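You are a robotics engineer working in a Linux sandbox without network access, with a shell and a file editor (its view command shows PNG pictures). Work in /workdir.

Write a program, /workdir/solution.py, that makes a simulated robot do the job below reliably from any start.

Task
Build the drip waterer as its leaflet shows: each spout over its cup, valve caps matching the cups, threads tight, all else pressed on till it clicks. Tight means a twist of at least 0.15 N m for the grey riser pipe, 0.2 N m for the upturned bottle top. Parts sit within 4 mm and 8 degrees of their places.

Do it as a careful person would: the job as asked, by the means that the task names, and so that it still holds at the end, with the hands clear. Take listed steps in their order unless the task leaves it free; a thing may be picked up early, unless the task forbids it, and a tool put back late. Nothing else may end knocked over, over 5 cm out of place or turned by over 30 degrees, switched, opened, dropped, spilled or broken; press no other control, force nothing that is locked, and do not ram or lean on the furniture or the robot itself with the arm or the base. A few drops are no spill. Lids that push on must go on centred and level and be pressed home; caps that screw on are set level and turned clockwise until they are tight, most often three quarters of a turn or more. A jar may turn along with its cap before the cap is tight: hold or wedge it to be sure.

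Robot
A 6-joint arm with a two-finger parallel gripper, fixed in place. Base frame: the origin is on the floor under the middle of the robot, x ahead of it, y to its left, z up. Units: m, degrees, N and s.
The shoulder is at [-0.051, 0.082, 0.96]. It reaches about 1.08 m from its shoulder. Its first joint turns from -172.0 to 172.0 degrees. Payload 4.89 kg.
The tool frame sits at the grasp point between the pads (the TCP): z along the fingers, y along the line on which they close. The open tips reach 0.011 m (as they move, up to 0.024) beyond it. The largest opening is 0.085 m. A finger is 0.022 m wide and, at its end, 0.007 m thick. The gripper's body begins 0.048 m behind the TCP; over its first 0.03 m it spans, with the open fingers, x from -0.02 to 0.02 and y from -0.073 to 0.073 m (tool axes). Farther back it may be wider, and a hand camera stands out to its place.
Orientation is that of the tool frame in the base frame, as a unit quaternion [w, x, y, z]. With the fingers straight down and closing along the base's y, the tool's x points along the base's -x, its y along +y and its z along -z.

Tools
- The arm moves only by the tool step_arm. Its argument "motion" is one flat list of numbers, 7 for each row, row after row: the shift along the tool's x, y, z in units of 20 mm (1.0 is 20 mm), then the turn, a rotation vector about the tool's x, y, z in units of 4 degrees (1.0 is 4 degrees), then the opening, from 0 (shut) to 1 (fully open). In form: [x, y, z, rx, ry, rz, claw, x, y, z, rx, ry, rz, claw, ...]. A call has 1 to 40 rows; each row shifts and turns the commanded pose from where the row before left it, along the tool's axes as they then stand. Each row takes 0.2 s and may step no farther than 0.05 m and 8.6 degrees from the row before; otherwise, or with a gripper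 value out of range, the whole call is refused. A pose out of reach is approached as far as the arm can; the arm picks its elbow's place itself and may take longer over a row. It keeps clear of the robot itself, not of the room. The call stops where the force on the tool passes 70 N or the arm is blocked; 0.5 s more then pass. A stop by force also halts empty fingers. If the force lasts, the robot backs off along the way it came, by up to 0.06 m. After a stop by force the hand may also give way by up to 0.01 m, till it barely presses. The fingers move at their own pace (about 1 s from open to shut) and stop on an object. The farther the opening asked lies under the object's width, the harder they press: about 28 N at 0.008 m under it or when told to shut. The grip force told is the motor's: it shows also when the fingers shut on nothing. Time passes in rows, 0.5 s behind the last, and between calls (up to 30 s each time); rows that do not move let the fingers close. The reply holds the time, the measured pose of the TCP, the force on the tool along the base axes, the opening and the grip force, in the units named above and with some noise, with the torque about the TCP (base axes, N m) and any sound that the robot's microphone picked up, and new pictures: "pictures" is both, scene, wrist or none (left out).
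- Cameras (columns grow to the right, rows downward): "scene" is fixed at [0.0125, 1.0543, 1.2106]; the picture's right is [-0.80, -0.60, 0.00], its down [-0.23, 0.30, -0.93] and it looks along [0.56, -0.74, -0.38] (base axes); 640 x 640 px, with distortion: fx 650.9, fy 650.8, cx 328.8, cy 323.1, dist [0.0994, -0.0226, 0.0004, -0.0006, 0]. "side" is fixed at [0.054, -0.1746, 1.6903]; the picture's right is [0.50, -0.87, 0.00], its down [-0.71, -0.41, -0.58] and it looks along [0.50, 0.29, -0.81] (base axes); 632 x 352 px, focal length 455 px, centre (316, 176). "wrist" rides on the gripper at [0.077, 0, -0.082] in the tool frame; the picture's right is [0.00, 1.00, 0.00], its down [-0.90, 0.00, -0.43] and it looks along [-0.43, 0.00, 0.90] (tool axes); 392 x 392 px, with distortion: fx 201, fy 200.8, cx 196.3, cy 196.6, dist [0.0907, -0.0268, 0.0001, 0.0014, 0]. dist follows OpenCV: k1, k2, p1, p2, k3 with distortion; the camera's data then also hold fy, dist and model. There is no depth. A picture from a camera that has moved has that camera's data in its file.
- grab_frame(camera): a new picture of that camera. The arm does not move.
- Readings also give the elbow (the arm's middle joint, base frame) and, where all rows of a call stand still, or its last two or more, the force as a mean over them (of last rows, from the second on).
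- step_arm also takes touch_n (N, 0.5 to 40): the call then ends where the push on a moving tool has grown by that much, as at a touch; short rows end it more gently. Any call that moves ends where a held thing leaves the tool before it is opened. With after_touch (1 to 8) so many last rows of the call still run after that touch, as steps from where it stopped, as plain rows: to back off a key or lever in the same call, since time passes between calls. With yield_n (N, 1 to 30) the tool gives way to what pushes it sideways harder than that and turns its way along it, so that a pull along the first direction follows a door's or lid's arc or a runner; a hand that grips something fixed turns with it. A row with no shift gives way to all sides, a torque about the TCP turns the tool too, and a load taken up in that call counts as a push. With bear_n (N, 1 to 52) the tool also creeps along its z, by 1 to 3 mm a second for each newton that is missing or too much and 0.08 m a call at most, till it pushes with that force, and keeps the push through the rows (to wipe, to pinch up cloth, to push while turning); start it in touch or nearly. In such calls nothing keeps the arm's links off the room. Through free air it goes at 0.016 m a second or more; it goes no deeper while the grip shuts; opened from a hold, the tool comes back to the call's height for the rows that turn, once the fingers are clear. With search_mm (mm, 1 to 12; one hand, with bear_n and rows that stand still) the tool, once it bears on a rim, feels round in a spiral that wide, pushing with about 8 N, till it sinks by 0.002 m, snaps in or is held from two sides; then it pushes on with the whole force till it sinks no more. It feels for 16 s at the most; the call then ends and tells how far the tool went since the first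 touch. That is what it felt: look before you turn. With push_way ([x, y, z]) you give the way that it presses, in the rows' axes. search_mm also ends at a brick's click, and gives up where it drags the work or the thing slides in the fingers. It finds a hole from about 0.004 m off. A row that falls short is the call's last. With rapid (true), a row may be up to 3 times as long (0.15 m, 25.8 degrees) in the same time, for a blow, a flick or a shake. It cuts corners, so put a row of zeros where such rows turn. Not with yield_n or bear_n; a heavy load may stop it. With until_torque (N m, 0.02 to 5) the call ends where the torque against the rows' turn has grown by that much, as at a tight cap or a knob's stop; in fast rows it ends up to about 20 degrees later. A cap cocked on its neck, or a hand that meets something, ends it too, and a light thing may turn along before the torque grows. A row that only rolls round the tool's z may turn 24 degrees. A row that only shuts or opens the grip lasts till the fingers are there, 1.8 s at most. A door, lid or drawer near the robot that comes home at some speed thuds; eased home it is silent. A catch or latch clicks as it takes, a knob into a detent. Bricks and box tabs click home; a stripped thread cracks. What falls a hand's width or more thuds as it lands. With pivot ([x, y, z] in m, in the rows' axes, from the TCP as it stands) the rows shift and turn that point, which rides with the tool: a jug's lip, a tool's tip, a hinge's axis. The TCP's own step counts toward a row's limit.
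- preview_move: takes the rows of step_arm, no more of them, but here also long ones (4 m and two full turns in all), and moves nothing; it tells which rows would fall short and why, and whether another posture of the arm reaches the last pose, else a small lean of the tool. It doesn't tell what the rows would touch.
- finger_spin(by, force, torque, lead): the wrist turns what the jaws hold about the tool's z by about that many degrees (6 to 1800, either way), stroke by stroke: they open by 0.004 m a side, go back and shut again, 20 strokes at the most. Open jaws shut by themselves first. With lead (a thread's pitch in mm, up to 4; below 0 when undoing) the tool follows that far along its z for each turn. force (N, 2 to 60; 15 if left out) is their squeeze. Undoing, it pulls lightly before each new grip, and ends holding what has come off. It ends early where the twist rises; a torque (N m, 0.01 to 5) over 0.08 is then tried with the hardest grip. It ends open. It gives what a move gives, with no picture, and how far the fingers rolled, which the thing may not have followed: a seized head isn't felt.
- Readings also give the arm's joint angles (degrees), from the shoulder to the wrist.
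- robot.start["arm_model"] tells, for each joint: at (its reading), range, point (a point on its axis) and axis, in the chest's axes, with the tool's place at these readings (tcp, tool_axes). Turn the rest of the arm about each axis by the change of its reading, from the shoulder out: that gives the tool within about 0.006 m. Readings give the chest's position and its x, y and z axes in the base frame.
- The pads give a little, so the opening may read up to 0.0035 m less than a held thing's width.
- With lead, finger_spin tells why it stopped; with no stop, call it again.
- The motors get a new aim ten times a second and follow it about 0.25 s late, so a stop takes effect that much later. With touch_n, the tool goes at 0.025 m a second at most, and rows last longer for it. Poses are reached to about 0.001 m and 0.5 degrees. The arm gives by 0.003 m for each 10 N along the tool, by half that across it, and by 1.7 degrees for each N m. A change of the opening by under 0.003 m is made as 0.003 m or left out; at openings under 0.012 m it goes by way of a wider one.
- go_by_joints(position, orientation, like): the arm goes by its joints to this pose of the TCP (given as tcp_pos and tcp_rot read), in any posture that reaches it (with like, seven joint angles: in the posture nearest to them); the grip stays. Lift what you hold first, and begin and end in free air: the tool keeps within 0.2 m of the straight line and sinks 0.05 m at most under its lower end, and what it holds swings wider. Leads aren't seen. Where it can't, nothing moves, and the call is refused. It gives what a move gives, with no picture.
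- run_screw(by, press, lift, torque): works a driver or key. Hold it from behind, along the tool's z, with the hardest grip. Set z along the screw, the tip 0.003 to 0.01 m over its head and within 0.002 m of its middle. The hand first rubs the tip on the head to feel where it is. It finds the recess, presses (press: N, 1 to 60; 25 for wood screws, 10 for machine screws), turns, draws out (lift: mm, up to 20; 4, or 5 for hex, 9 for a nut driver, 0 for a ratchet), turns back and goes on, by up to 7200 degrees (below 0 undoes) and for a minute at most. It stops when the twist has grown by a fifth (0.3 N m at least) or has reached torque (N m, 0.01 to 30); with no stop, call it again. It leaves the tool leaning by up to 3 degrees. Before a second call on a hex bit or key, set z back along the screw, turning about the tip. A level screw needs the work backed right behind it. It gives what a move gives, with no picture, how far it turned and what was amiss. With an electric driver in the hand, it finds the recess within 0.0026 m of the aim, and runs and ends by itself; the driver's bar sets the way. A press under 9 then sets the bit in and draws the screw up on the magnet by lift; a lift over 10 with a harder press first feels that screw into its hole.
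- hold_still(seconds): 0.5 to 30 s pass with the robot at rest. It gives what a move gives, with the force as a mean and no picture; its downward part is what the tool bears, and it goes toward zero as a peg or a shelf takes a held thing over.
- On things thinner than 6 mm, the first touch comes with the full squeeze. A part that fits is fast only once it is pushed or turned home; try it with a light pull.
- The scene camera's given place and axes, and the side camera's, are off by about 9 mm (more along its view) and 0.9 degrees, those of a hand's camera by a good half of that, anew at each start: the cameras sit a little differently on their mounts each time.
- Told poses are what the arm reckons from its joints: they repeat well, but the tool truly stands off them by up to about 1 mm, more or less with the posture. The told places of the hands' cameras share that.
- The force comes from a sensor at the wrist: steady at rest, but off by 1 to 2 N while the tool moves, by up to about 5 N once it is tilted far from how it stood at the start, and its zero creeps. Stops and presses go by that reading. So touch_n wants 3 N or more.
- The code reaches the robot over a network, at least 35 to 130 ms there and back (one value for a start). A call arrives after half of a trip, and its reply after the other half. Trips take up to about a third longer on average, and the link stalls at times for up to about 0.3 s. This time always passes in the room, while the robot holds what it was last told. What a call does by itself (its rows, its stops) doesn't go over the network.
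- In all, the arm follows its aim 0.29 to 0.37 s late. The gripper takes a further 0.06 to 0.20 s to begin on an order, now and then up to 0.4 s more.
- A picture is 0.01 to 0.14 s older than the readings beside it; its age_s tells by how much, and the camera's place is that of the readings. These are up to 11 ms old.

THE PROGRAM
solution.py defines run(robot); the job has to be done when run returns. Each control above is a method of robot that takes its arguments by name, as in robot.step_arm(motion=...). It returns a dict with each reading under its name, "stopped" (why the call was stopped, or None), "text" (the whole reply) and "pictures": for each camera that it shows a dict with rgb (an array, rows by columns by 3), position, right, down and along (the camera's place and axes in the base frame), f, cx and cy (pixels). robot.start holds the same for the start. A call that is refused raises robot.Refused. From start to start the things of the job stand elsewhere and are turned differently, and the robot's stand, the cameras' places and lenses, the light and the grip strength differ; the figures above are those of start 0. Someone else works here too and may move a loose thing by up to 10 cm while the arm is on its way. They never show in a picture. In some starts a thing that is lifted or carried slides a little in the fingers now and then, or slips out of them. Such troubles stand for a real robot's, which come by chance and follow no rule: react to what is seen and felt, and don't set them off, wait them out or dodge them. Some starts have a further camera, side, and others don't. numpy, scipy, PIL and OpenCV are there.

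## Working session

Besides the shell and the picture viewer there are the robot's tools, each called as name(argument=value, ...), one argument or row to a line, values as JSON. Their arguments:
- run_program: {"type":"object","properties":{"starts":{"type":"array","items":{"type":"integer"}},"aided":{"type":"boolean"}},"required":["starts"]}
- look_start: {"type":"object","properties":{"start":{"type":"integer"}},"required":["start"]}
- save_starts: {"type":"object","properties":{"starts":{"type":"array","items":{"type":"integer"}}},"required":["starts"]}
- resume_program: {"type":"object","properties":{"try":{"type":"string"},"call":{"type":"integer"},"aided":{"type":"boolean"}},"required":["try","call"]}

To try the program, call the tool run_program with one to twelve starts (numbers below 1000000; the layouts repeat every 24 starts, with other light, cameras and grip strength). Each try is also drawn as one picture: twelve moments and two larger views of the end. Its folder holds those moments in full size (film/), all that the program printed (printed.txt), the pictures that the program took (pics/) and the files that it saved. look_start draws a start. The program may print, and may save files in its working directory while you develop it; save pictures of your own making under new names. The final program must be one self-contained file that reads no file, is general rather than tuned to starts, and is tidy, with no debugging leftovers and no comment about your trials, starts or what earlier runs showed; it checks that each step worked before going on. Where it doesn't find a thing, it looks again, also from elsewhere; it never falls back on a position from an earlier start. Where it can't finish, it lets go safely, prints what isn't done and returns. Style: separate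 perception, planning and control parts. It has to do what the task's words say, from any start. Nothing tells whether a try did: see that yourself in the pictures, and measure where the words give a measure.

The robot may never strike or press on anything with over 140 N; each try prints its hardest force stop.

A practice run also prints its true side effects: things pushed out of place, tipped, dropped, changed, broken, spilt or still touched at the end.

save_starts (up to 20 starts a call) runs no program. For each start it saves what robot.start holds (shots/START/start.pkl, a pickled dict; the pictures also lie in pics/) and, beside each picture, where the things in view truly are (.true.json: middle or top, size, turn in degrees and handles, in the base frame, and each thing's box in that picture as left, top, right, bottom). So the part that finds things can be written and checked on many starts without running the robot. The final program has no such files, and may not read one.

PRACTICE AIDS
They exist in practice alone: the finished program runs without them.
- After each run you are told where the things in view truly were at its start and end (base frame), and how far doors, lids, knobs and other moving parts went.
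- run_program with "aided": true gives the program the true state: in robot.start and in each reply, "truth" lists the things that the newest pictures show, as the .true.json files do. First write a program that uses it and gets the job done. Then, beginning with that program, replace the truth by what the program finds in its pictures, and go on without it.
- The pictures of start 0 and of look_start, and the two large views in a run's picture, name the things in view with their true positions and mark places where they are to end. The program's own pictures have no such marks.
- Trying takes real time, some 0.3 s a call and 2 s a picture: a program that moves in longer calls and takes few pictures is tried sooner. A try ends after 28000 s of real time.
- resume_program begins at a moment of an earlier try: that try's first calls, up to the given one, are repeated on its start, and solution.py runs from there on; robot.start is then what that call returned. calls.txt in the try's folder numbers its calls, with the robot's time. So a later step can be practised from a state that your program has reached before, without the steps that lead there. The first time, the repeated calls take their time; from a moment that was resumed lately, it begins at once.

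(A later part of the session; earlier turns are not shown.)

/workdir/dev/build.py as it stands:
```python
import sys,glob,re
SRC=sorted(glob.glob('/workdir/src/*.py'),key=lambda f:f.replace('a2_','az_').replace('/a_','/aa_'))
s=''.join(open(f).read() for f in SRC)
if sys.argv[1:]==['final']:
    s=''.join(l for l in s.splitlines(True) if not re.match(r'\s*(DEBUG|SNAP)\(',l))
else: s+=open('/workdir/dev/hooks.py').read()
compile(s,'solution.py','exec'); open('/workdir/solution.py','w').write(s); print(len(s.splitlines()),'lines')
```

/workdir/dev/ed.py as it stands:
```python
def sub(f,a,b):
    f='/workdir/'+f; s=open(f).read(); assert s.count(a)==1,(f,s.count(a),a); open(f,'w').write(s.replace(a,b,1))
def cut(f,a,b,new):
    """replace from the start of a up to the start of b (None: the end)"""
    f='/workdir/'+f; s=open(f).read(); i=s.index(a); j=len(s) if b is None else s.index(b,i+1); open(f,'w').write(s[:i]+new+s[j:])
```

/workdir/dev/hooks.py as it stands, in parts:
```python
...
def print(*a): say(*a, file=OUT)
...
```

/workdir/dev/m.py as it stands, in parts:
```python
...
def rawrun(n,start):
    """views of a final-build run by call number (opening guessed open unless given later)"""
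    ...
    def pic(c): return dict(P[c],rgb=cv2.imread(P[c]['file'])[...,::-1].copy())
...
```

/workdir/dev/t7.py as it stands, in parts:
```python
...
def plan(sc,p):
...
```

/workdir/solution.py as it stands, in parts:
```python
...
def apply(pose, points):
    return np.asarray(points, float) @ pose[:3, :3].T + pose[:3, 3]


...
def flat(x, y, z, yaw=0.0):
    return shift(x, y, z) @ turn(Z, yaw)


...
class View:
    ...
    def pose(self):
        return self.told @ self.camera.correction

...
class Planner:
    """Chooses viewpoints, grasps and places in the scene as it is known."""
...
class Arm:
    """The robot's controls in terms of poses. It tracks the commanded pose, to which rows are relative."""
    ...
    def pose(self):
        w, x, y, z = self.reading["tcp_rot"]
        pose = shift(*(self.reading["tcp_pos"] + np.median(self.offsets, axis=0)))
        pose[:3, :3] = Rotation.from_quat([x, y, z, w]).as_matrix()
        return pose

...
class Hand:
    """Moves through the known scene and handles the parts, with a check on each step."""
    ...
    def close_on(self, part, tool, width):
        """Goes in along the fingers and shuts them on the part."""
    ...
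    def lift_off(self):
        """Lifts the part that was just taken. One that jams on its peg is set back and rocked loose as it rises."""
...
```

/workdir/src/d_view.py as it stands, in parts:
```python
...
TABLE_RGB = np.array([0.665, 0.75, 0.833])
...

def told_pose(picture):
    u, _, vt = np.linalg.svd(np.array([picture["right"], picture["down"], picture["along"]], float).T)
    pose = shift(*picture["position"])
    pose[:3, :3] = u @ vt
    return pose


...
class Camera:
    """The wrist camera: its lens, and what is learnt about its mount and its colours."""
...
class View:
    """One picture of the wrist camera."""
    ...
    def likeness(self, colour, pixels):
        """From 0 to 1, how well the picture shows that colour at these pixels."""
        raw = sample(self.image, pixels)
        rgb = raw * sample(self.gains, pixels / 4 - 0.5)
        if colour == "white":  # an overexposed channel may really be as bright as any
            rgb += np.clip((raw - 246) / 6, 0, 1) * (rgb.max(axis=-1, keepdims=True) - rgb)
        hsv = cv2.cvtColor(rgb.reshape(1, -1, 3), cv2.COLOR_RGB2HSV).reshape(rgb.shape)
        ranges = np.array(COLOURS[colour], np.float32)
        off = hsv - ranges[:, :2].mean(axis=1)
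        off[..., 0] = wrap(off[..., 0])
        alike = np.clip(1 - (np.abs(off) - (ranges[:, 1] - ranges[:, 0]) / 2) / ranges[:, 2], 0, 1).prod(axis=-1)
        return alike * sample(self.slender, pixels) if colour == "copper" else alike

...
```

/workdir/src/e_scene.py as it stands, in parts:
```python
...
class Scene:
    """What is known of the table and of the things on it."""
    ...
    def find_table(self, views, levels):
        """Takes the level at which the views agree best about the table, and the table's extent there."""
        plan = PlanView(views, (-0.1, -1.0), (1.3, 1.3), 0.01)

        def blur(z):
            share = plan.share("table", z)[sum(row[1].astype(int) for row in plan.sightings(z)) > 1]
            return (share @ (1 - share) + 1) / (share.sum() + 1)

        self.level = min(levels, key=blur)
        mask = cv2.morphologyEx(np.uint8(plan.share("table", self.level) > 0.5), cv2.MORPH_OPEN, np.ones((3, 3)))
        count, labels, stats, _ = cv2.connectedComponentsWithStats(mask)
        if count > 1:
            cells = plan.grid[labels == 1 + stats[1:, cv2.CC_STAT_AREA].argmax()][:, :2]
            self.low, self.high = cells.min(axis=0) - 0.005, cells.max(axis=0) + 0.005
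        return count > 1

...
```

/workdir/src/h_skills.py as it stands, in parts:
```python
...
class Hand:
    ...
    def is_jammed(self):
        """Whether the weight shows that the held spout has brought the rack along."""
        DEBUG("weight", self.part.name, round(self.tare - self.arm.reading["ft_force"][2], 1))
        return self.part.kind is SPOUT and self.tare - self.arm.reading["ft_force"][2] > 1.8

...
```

View /workdir/v/a.png

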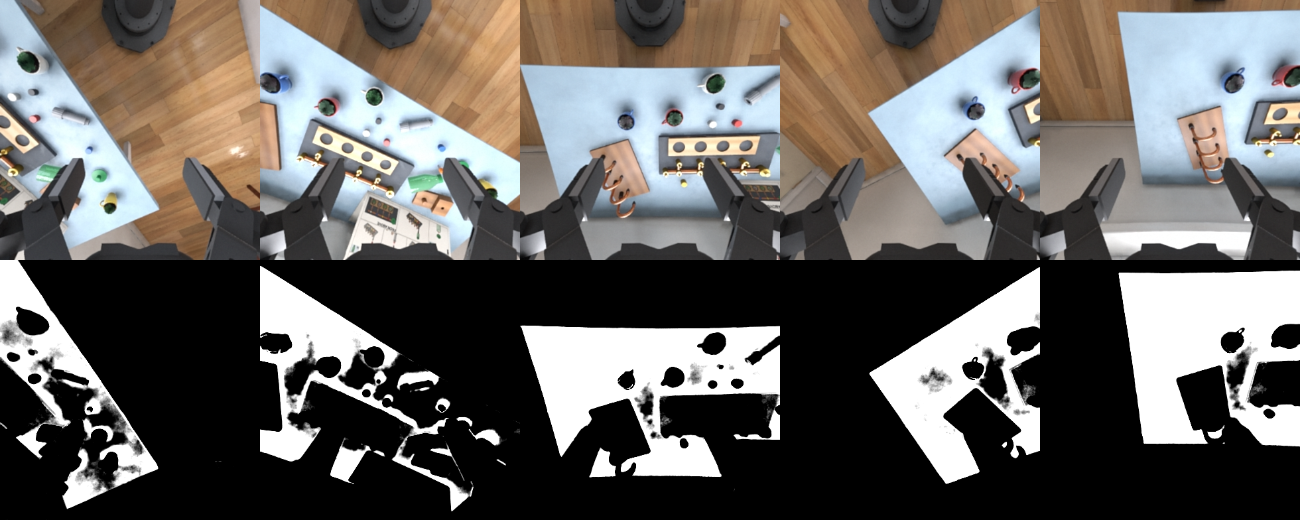

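```bash
cd /workdir; python - <<'EOF'
exec(open('dev/ed.py').read())
sub('src/d_view.py','''        if colour == "white":  # an overexposed channel may really be as bright as any
            rgb += np.clip((raw - 246) / 6, 0, 1) * (rgb.max(axis=-1, keepdims=True) - rgb)
''','''        if colour in PALE:
            clipped, typical = np.clip((raw - 246) / 6, 0, 1), PALE[colour]
            clipped *= 1 - clipped[..., :1] * (colour == "table")
            rgb += clipped * ((rgb / typical).max(axis=-1, keepdims=True) * typical - rgb)
''')
sub('src/d_view.py','''

def told_pose(picture):''','''# The colours that get overexposed. A channel that is clipped is given the benefit of the doubt.
PALE = {"table": TABLE_RGB, "white": np.ones(3)}


def told_pose(picture):''')
sub('src/e_scene.py','''        count, labels, stats, _ = cv2.connectedComponentsWithStats(mask)
        if count > 1:
            cells = plan.grid[labels == 1 + stats[1:, cv2.CC_STAT_AREA].argmax()][:, :2]
''','''        count, labels, stats, _ = cv2.connectedComponentsWithStats(cv2.dilate(mask, np.ones((9, 1))).T.copy().T.copy())
        if count > 1:
            cells = plan.grid[mask * labels == 1 + stats[1:, cv2.CC_STAT_AREA].argmax()][:, :2]
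''')
sub('src/e_scene.py','cv2.dilate(mask, np.ones((9, 1))).T.copy().T.copy()','cv2.dilate(mask, np.ones((1, 11)))')
sub('src/h_skills.py','self.tare - self.arm.reading["ft_force"][2] > 1.8','self.tare - self.arm.reading["ft_force"][2] > 2.5')
EOF
cat > dev/t23.py <<'EOF'
exec(open('/workdir/dev/m.py').read())
import re
seen=set(); out=[]
for d in sorted(glob.glob('/workdir/runs/0*_start*'),reverse=True):
    n,s=map(int,re.findall(r'(\d+)_start(\d+)',d)[0])
    if s in seen or n<26 or n in (33,34): continue
    seen.add(s)
    try: calls,pic=rawrun(n,s)
    except Exception as e: continue
    cam=Camera(pic(calls[0])); V=[View(cam,pic(c),0.085) for c in calls[:18]]; sc=Scene()
    cam.table_tints=cam.table_tints[:4]
    sc.find_table(V[:4],np.arange(0.4,0.96,0.02)); a=(sc.level,*(sc.high-sc.low))
    sc.find_table(V,[0.72]); b=sc.high-sc.low
    out.append((s,*a,*b))
A=np.array(out); print(len(A)); print(np.percentile(A[:,1:],[0,5,50,95,100],axis=0).round(2))
print(A[(abs(A[:,4]-.62)>.015)|(abs(A[:,5]-1.25)>.025)|(abs(A[:,3]-1.25)>.1)|(A[:,0]==1046)].round(2))
EOF
time python dev/t23.py
```

```text
71
[[0.7  0.59 1.12 0.6  1.23]
 [0.72 0.59 1.19 0.6  1.24]
 [0.72 0.61 1.23 0.62 1.24]
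 [0.74 0.63 1.26 0.63 1.25]
 [0.76 0.64 1.27 0.64 1.27]]
[[1048.      0.7     0.63    1.27    0.6     1.24]
 [1046.      0.74    0.6     1.2     0.62    1.24]
 [ 177.      0.72    0.61    1.24    0.6     1.24]
 [ 140.      0.74    0.59    1.12    0.63    1.24]
 [ 112.      0.72    0.61    1.23    0.6     1.24]
 [ 107.      0.72    0.61    1.23    0.6     1.24]
 [  92.      0.74    0.6     1.13    0.63    1.25]
 [  73.      0.74    0.6     1.2     0.64    1.25]
 [  19.      0.76    0.59    1.16    0.64    1.27]]
real	0m51.465s
user	0m42.583s
sys	0m0.630s
```

```bash
cd /workdir; grep -n -A14 "===== blue cup$" runs/041_start1092/debug.txt | cut -c1-170 | head -34; echo; grep -B9 -A7 "white cup: it is not to be seen" runs/041_start1104/debug.txt | cut -c1-170
```

```text
24:  209s #128 ===== blue cup
25-  223s #137 confirm blue cup 0.62 moved [ 0.0002 -0.0002  0.    ] ERR [0.4 0.1 0.3] tilt 0/0 yaw -2.1
26-  227s #139 grasp (0.033, 0.009, 0.008, 0, None) 195
27-  227s #140 checked 0.52 0.58 0.5
28-  227s #140 check blue cup [0. 0. 0.] ERR [0.4 0.1 0.3] tilt 0/0 yaw -2.1
29-  235s #145 weight blue cup 2.0
30-  242s #148 checked 0.63 0.65 0.3
31-  242s #148 check base [-0.3  0.   0. ] ERR [-0.1  1.   0.3] tilt 0/0 yaw -0.5
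32-  249s #150 lowered [ 0.8  0.  -0.4] [-0.3, 0.3, 5.2]
33-  267s #161 confirm blue cup 0.57 moved [0.0007 0.     0.    ] ERR [ 0.3 -0.1  0.3] tilt 0/0 yaw 1.9
34-blue cup: it is not to be seen in its place
35:  270s #162 ===== blue cup
36-  282s #171 confirm blue cup 0.56 moved [ 0.0008 -0.0002  0.0006] ERR [ 0.2 -0.   0.9] tilt 0/0 yaw -0.2
37-  294s #180 confirm blue cup 0.58 moved [0.0006 0.0003 0.    ] ERR [0.2 0.2 0.3] tilt 0/0 yaw 2.0
38-blue cup: it is not to be seen in its place
39:  297s #181 ===== blue cup
40-  310s #190 confirm blue cup 0.56 moved [ 0.0008 -0.0002  0.0004] ERR [ 0.2 -0.1  0.7] tilt 0/0 yaw 0.3
41-  322s #199 confirm blue cup 0.57 moved [0.0007 0.0001 0.    ] ERR [0.3 0.  0.3] tilt 0/0 yaw 1.9
42-blue cup: it is not to be seen in its place
43:  324s #200 ===== blue cup
44-  337s #209 confirm blue cup 0.56 moved [ 0.0008 -0.0004  0.0001] ERR [ 0.3 -0.3  0.3] tilt 0/0 yaw 0.5
45-  349s #218 confirm blue cup 0.57 moved [ 0.0009 -0.0004  0.    ] ERR [ 0.4 -0.4  0.3] tilt 0/0 yaw 0.6
46-  349s #218 ===== white cup
47-  362s #227 confirm white cup 0.59 moved [ 0.0001 -0.0001  0.    ] ERR [0.4 1.1 0.3] tilt 0/0 yaw -0.7
48-  366s #229 grasp (0.033, 0.009, 0.008, 0, None) 195
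49-  366s #230 checked 0.0 0.0 2.9
50-  366s #230 check white cup None NONE
51-white cup: it is no longer where it was
52-  368s #231 ===== white cup
53-  380s #240 confirm white cup 0.0 moved [-0.0004 -0.0011  0.    ] ERR [31.  88.   0.3] tilt 0/0 yaw -3.4
54-  380s #240 searched for white cup 0.53 [[0.0, -0.0, 1.0], [0.476, 0.383, 0.72]]
55-  397s #249 confirm white cup 0.58 moved [0.0003 0.0003 0.    ] ERR [0.  0.5 0.3] tilt 0/0 yaw 0.1
56-  400s #251 grasp (0.033, 0.009, 0.008, 0, None) 195
57-  400s #252 checked 0.58 0.58 0.3

  287s #174 checked 0.54 0.62 0.6
  287s #174 check white cup [0. 0. 0.] ERR [-0.7  0.6 -0.1] tilt 0/0 yaw 1.9
  296s #179 weight white cup 1.8
  306s #183 checked 0.45 0.51 1.0
  306s #183 check base [-0.2 -1.   0. ] ERR [-0.8 -0.1 -0.1] tilt 0/0 yaw -0.0
  311s #185 lowered [-0.1 -0.4 14.5] [-0.6, -0.1, 0.8]
  315s #188 lowered [ 0.1  0.1 22.3] [-0.4, 0.3, 0.6]
  322s #191 lowered [ 0.6 -0.2  0.2] [0.1, 0.0, 1.4]
  337s #202 confirm white cup 0.5 moved [0.0021 0.0018 0.    ] ERR [ 0.8  1.2 -0.1] tilt 0/0 yaw 1.4
white cup: it is not to be seen in its place
  339s #203 ===== white cup
  352s #212 confirm white cup 0.53 moved [0.0014 0.0008 0.0031] ERR [-0.   0.3  3. ] tilt 0/0 yaw 0.1
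  356s #214 grasp (0.033, 0.009, 0.008, 0, None) 195
  356s #215 checked 0.52 0.57 0.8
  356s #215 check white cup [0. 0. 0.] ERR [-0.   0.3  3. ] tilt 0/0 yaw 0.1
  365s #220 weight white cup 1.5
  366s #223 checked 0.48 0.6 0.7
```

```bash
cd /workdir; grep -B12 -A16 "drain cap: it is not there" runs/041_start1110/debug.txt | cut -c1-170; echo; grep -B6 -A12 "strainer: the fingers did not" runs/041_start1031/debug.txt | cut -c1-170
```

```text
  786s #442 pushed 40 [0.7239 0.1571 0.8197] ['snap']
  790s #445 checked 0.48 0.48 0.4
  790s #445 check white cup's spout [0. 0. 0.] ERR [-0.2  0.4 -0.9] tilt 0/0 yaw -0.5
  790s #445 ===== drain cap
  802s #454 confirm drain cap 0.67 moved [ 0.0002 -0.0001  0.    ] ERR [0.6 0.6 0.1] tilt 0/0
  809s #456 grasp (0.012, 0.004, 0.008, 0, None) 30
  809s #457 checked 0.5 0.47 0.5
  809s #457 check drain cap [0. 0. 0.] ERR [0.6 0.6 0.1] tilt 0/0
  816s #462 weight drain cap 0.1
  820s #465 checked 0.48 0.53 0.6
  820s #465 check base [ 0.6 -0.1  0. ] ERR [1.  0.2 0.1] tilt 0/0 yaw 0.4
  828s #467 lowered [ 0.3 -0.2  2.5] [-0.6, 0.1, 1.5]
drain cap: it is not there to be pressed
  840s #474 ===== drain cap
  852s #483 ends 0.2 0.2
  852s #483 confirm drain cap 0.3 moved [ 0.0129 -0.0128 -0.0294] ERR [-148.5  -80.2   16.7] tilt 18/90
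  852s #483 ends 0.2 0.14
  852s #483 ends 0.2 0.2
  852s #483 ends 0.08 0.2
  852s #483 ends 0.2 0.2
  852s #483 ends 0.2 0.2
  852s #483 ends -0.07 0.2
  852s #483 ends 0.2 0.2
  852s #483 ends 0.2 0.2
  852s #483 searched for drain cap 0.73 [[-0.635, -0.2, 0.746], [0.928, 0.18, 0.722]]
  864s #492 ends 0.2 0.59
  864s #492 confirm drain cap 0.67 moved [-0.0106  0.0067  0.0085] ERR [0.9 0.3 0.1] tilt 90/90
  864s #492 stopover drain cap [[0.906, -0.424, 0.0], [0.596, -0.251, 0.73]]
  878s #494 grasp (0.012, 0.004, 0.008, -90, None) 180.0

  1016s #533 check riser pipe [0. 0. 0.] ERR [ 0.7  0.1 -0.4] tilt 0/0
  1016s #533 ===== strainer
  1030s #542 confirm strainer 0.64 moved [ 0.0002 -0.0005  0.    ] ERR [ 0.9 -0.7 -0.9] tilt 83/83
  1041s #544 grasp (0.033, 0, 0.008, -35, 0.0045) 360.0
  1041s #545 checked 0.58 0.65 0.4
  1041s #545 check strainer [0. 0. 0.] ERR [ 0.9 -0.7 -0.9] tilt 83/83
strainer: the fingers did not get hold of it
  1050s #549 ===== strainer
  1066s #558 confirm strainer 0.06 moved [0.0012 0.003  0.    ] ERR [-123.4   93.6   -0.9] tilt 83/83
  1066s #558 searched for strainer 0.68 [[0.643, -0.756, 0.122], [0.625, 0.447, 0.725]]
  1094s #567 confirm strainer 0.71 moved [-0.0013 -0.0005  0.    ] ERR [ 0.8 -0.5 -0.9] tilt 83/83
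  1108s #576 confirm riser pipe 0.51 moved [-0.0004 -0.001   0.0002] ERR [ 0.3 -0.9 -0.2] tilt 0/0
  1118s #578 grasp (0.033, 0, 0.008, -45, 0.0045) 360.0
  1118s #579 checked 0.61 0.64 0.3
  1118s #579 check strainer [0. 0. 0.] ERR [ 0.8 -0.5 -0.9] tilt 83/83
  1125s #584 weight strainer 0.6
  1135s #587 check base [0. 0. 0.] ERR [ 0.9  0.5 -0.4] tilt 0/0 yaw -0.1
  1146s #590 lowered [-0.2 -0.3  1.1] [-1.7, -0.8, 7.0]
  1150s #593 checked 0.67 0.72 0.4
```

```bash
cd /workdir; cat > dev/x_rack.py <<'EOF'


def run(robot):
    arm = Arm.__new__(Arm); arm.robot, arm.reading, arm.offsets, arm.sounds = robot, robot.start, [np.zeros(3)], []
    arm.aim, arm.asked = arm.pose, arm.opening
    scene = Scene(); scene.level, scene.low, scene.high = 0.72, np.array([0.36, -0.37]), np.array([0.98, 0.88])
    hand = Hand(arm, Planner(scene)); part = scene.parts[11]; part.pose = flat(0.880, -0.1465, 0.732, 86)
    jam = hand.is_jammed
    def spy(): print('load', round(hand.tare - arm.reading['ft_force'][2], 1), arm.pose[:3, 3].round(4)); return jam()
    hand.is_jammed = spy
    hand.close_on(part, arm.aim, 0.010); hand.lift_off(); print('believed', apply(part.pose, [0.0285, 0, 0.055]).round(4))
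EOF
python dev/build.py final; cat dev/x_rack.py >> solution.py
```

```text
2383 lines
```

resume_program(
  try="032_start173",
  call=404,
)

```text
start 173: the program ran to its end; ended at 790 s after 7 calls; force stops 0; side effects: dw spout3 is still touched; picture: runs/042_start173/film.png
truly, at the start (base frame, m): slate waterer base middle [0.665, 0.255, 0.749], turned -87.0 degrees; red succulent cup middle [0.547, -0.015, 0.757], turned 21.0 degrees; orange strainer middle [0.673, 0.638, 0.745], turned -170.0 degrees; blue succulent cup middle [0.497, 0.135, 0.757], turned -40.0 degrees; white succulent cup middle [0.46, 0.302, 0.757], turned 63.0 degrees; yellow succulent cup middle [0.447, 0.593, 0.757], turned -126.0 degrees; blue valve cap middle [0.53, 0.416, 0.73], turned 48.0 degrees; yellow valve cap middle [0.486, 0.475, 0.73], turned -163.0 degrees; copper spout middle [0.762, -0.11, 0.787], turned 176.0 degrees; copper spout middle [0.702, -0.106, 0.787], turned 176.0 degrees; copper spout middle [0.822, -0.114, 0.787], turned 176.0 degrees; white valve cap middle [0.446, 0.406, 0.73], turned -20.0 degrees; copper spout middle [0.882, -0.118, 0.787], turned 176.0 degrees; black drain cap middle [0.539, 0.212, 0.73], turned -67.0 degrees; grey riser pipe middle [0.596, 0.571, 0.735], turned 62.0 degrees; red valve cap middle [0.537, 0.342, 0.73], turned -146.0 degrees
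truly, at the end (base frame, m): slate waterer base middle [0.665, 0.255, 0.749], turned -87.0 degrees; red succulent cup middle [0.611, 0.342, 0.775], turned -146.0 degrees; orange strainer middle [0.673, 0.638, 0.745], turned -170.0 degrees; blue succulent cup middle [0.617, 0.193, 0.775], turned -149.0 degrees; white succulent cup middle [0.622, 0.119, 0.775], turned -146.0 degrees; yellow succulent cup middle [0.616, 0.268, 0.775], turned -147.0 degrees; blue valve cap middle [0.723, 0.202, 0.775], turned 19.0 degrees; yellow valve cap middle [0.72, 0.277, 0.775], turned -178.0 degrees; copper spout middle [0.653, 0.274, 0.82], turned -88.0 degrees; copper spout middle [0.65, 0.349, 0.82], turned -88.0 degrees; copper spout middle [0.657, 0.199, 0.82], turned -88.0 degrees; white valve cap middle [0.727, 0.127, 0.775], turned -50.0 degrees; copper spout middle [0.883, -0.119, 0.803], turned 175.0 degrees; black drain cap middle [0.539, 0.212, 0.73], turned -67.0 degrees; grey riser pipe middle [0.596, 0.571, 0.735], turned 62.0 degrees; red valve cap middle [0.716, 0.352, 0.775], turned -100.0 degrees
load 3.5 [ 0.8793 -0.1507  0.8029]
load 1.1 [ 0.8782 -0.1504  0.8035]
believed [ 0.8811 -0.1186  0.802 ]
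```

```bash
cd /workdir && python dev/build.py final && python dev/lint.py; awk 'length>120' solution.py | head; wc -l solution.py; grep -n "PALE" -B2 -A2 solution.py | head -60; grep -n "def is_jammed" -B3 -A22 solution.py
```

```text
2383 lines
unused []
skin 284 {'eye'}
undefined set()
[]
2383 solution.py
588-}
589-# The colours that get overexposed. A channel that is clipped is given the benefit of the doubt.
590:PALE = {"table": TABLE_RGB, "white": np.ones(3)}
591-
592-
--
702-        raw = sample(self.image, pixels)
703-        rgb = raw * sample(self.gains, pixels / 4 - 0.5)
704:        if colour in PALE:
705:            clipped, typical = np.clip((raw - 246) / 6, 0, 1), PALE[colour]
706-            clipped *= 1 - clipped[..., :1] * (colour == "table")
707-            rgb += clipped * ((rgb / typical).max(axis=-1, keepdims=True) * typical - rgb)
1860-        space, poses = self.space(self.width), [raised(self.arm.aim, share * LIFT) for share in (0.5, 0.67, 0.83, 1)]
1861-        self.go(next((pose for pose in poses if space.hand_gaps(pose).min(initial=1) > 0.012), poses[-1]), step=0.01)
1862-
1863:    def is_jammed(self):
1864-        """Whether the weight shows that the held spout has brought the rack along."""
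1865-        return self.part.kind is SPOUT and self.tare - self.arm.reading["ft_force"][2] > 2.5
1866-
1867-    def lift_off(self):
1868-        """Lifts the part that was just taken. One that jams on its peg is set back and rocked loose as it rises."""
1869-        part, start, foot = self.part, self.arm.aim, shift(*apply(self.part.pose, 0.008 * Z))
1870-        self.lift()
1871-        if not self.is_jammed():
1872-            return
1873-        top = self.arm.aim
1874-        self.go(start, step=0.003)
1875-        tilts = [turn(apply(turn(Z, 45 * i), X), min(i, 4, 35 - i)) for i in range(36)]
1876-        self.move([raised(foot, 0.0004 * i) @ tilt @ inverse(foot) @ start for i, tilt in enumerate(tilts)])
1877-        self.go(top, step=0.01)
1878-        if self.is_jammed():
1879-            self.go(start, step=0.003)
1880-            self.release()
1881-            part.missed.append(start)
1882-            raise Trouble("it sticks on its peg")
1883-
1884-    def release(self, opening=None):
1885-        self.arm.grip(opening or self.width + RELEASE)
```

```bash
cd /workdir && cp solution.py /tmp/final_v2.py && cp -r src /tmp/src_bak7 && tail -30 solution.py
```

```text
        """Tries a step till it works, a few times at most; tells whether it did."""
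        for _ in range(ATTEMPTS):
            if self.arm.reading["time_s"] > MOST_TIME:
                break
            try:
                step()
                return True
            except Exception as trouble:
                print(f"{name}: {trouble}")
                if part is not None:
                    part.failures, part.in_vain = part.failures + 1, part.in_vain + 1
                self.recover()
        return False

    def run(self):
        parts = self.scene.parts
        if self.attempt("survey", self.scout.survey):
            self.attempt("making room", functools.partial(self.make_room, self.scene.base.centre))
            for _ in range(ROUNDS):
                for part in parts:
                    if not part.fixed and (part.beneath is None or part.beneath.fixed):
                        self.attempt(part.name, functools.partial(self.install, part), part)
                self.attempt("review", self.scout.review)
                if all(part.fixed for part in parts):
                    return print("The waterer is built.")
        print("Not done: " + ", ".join(part.name for part in parts if not part.fixed))


def run(robot):
    Job(robot).run()
```

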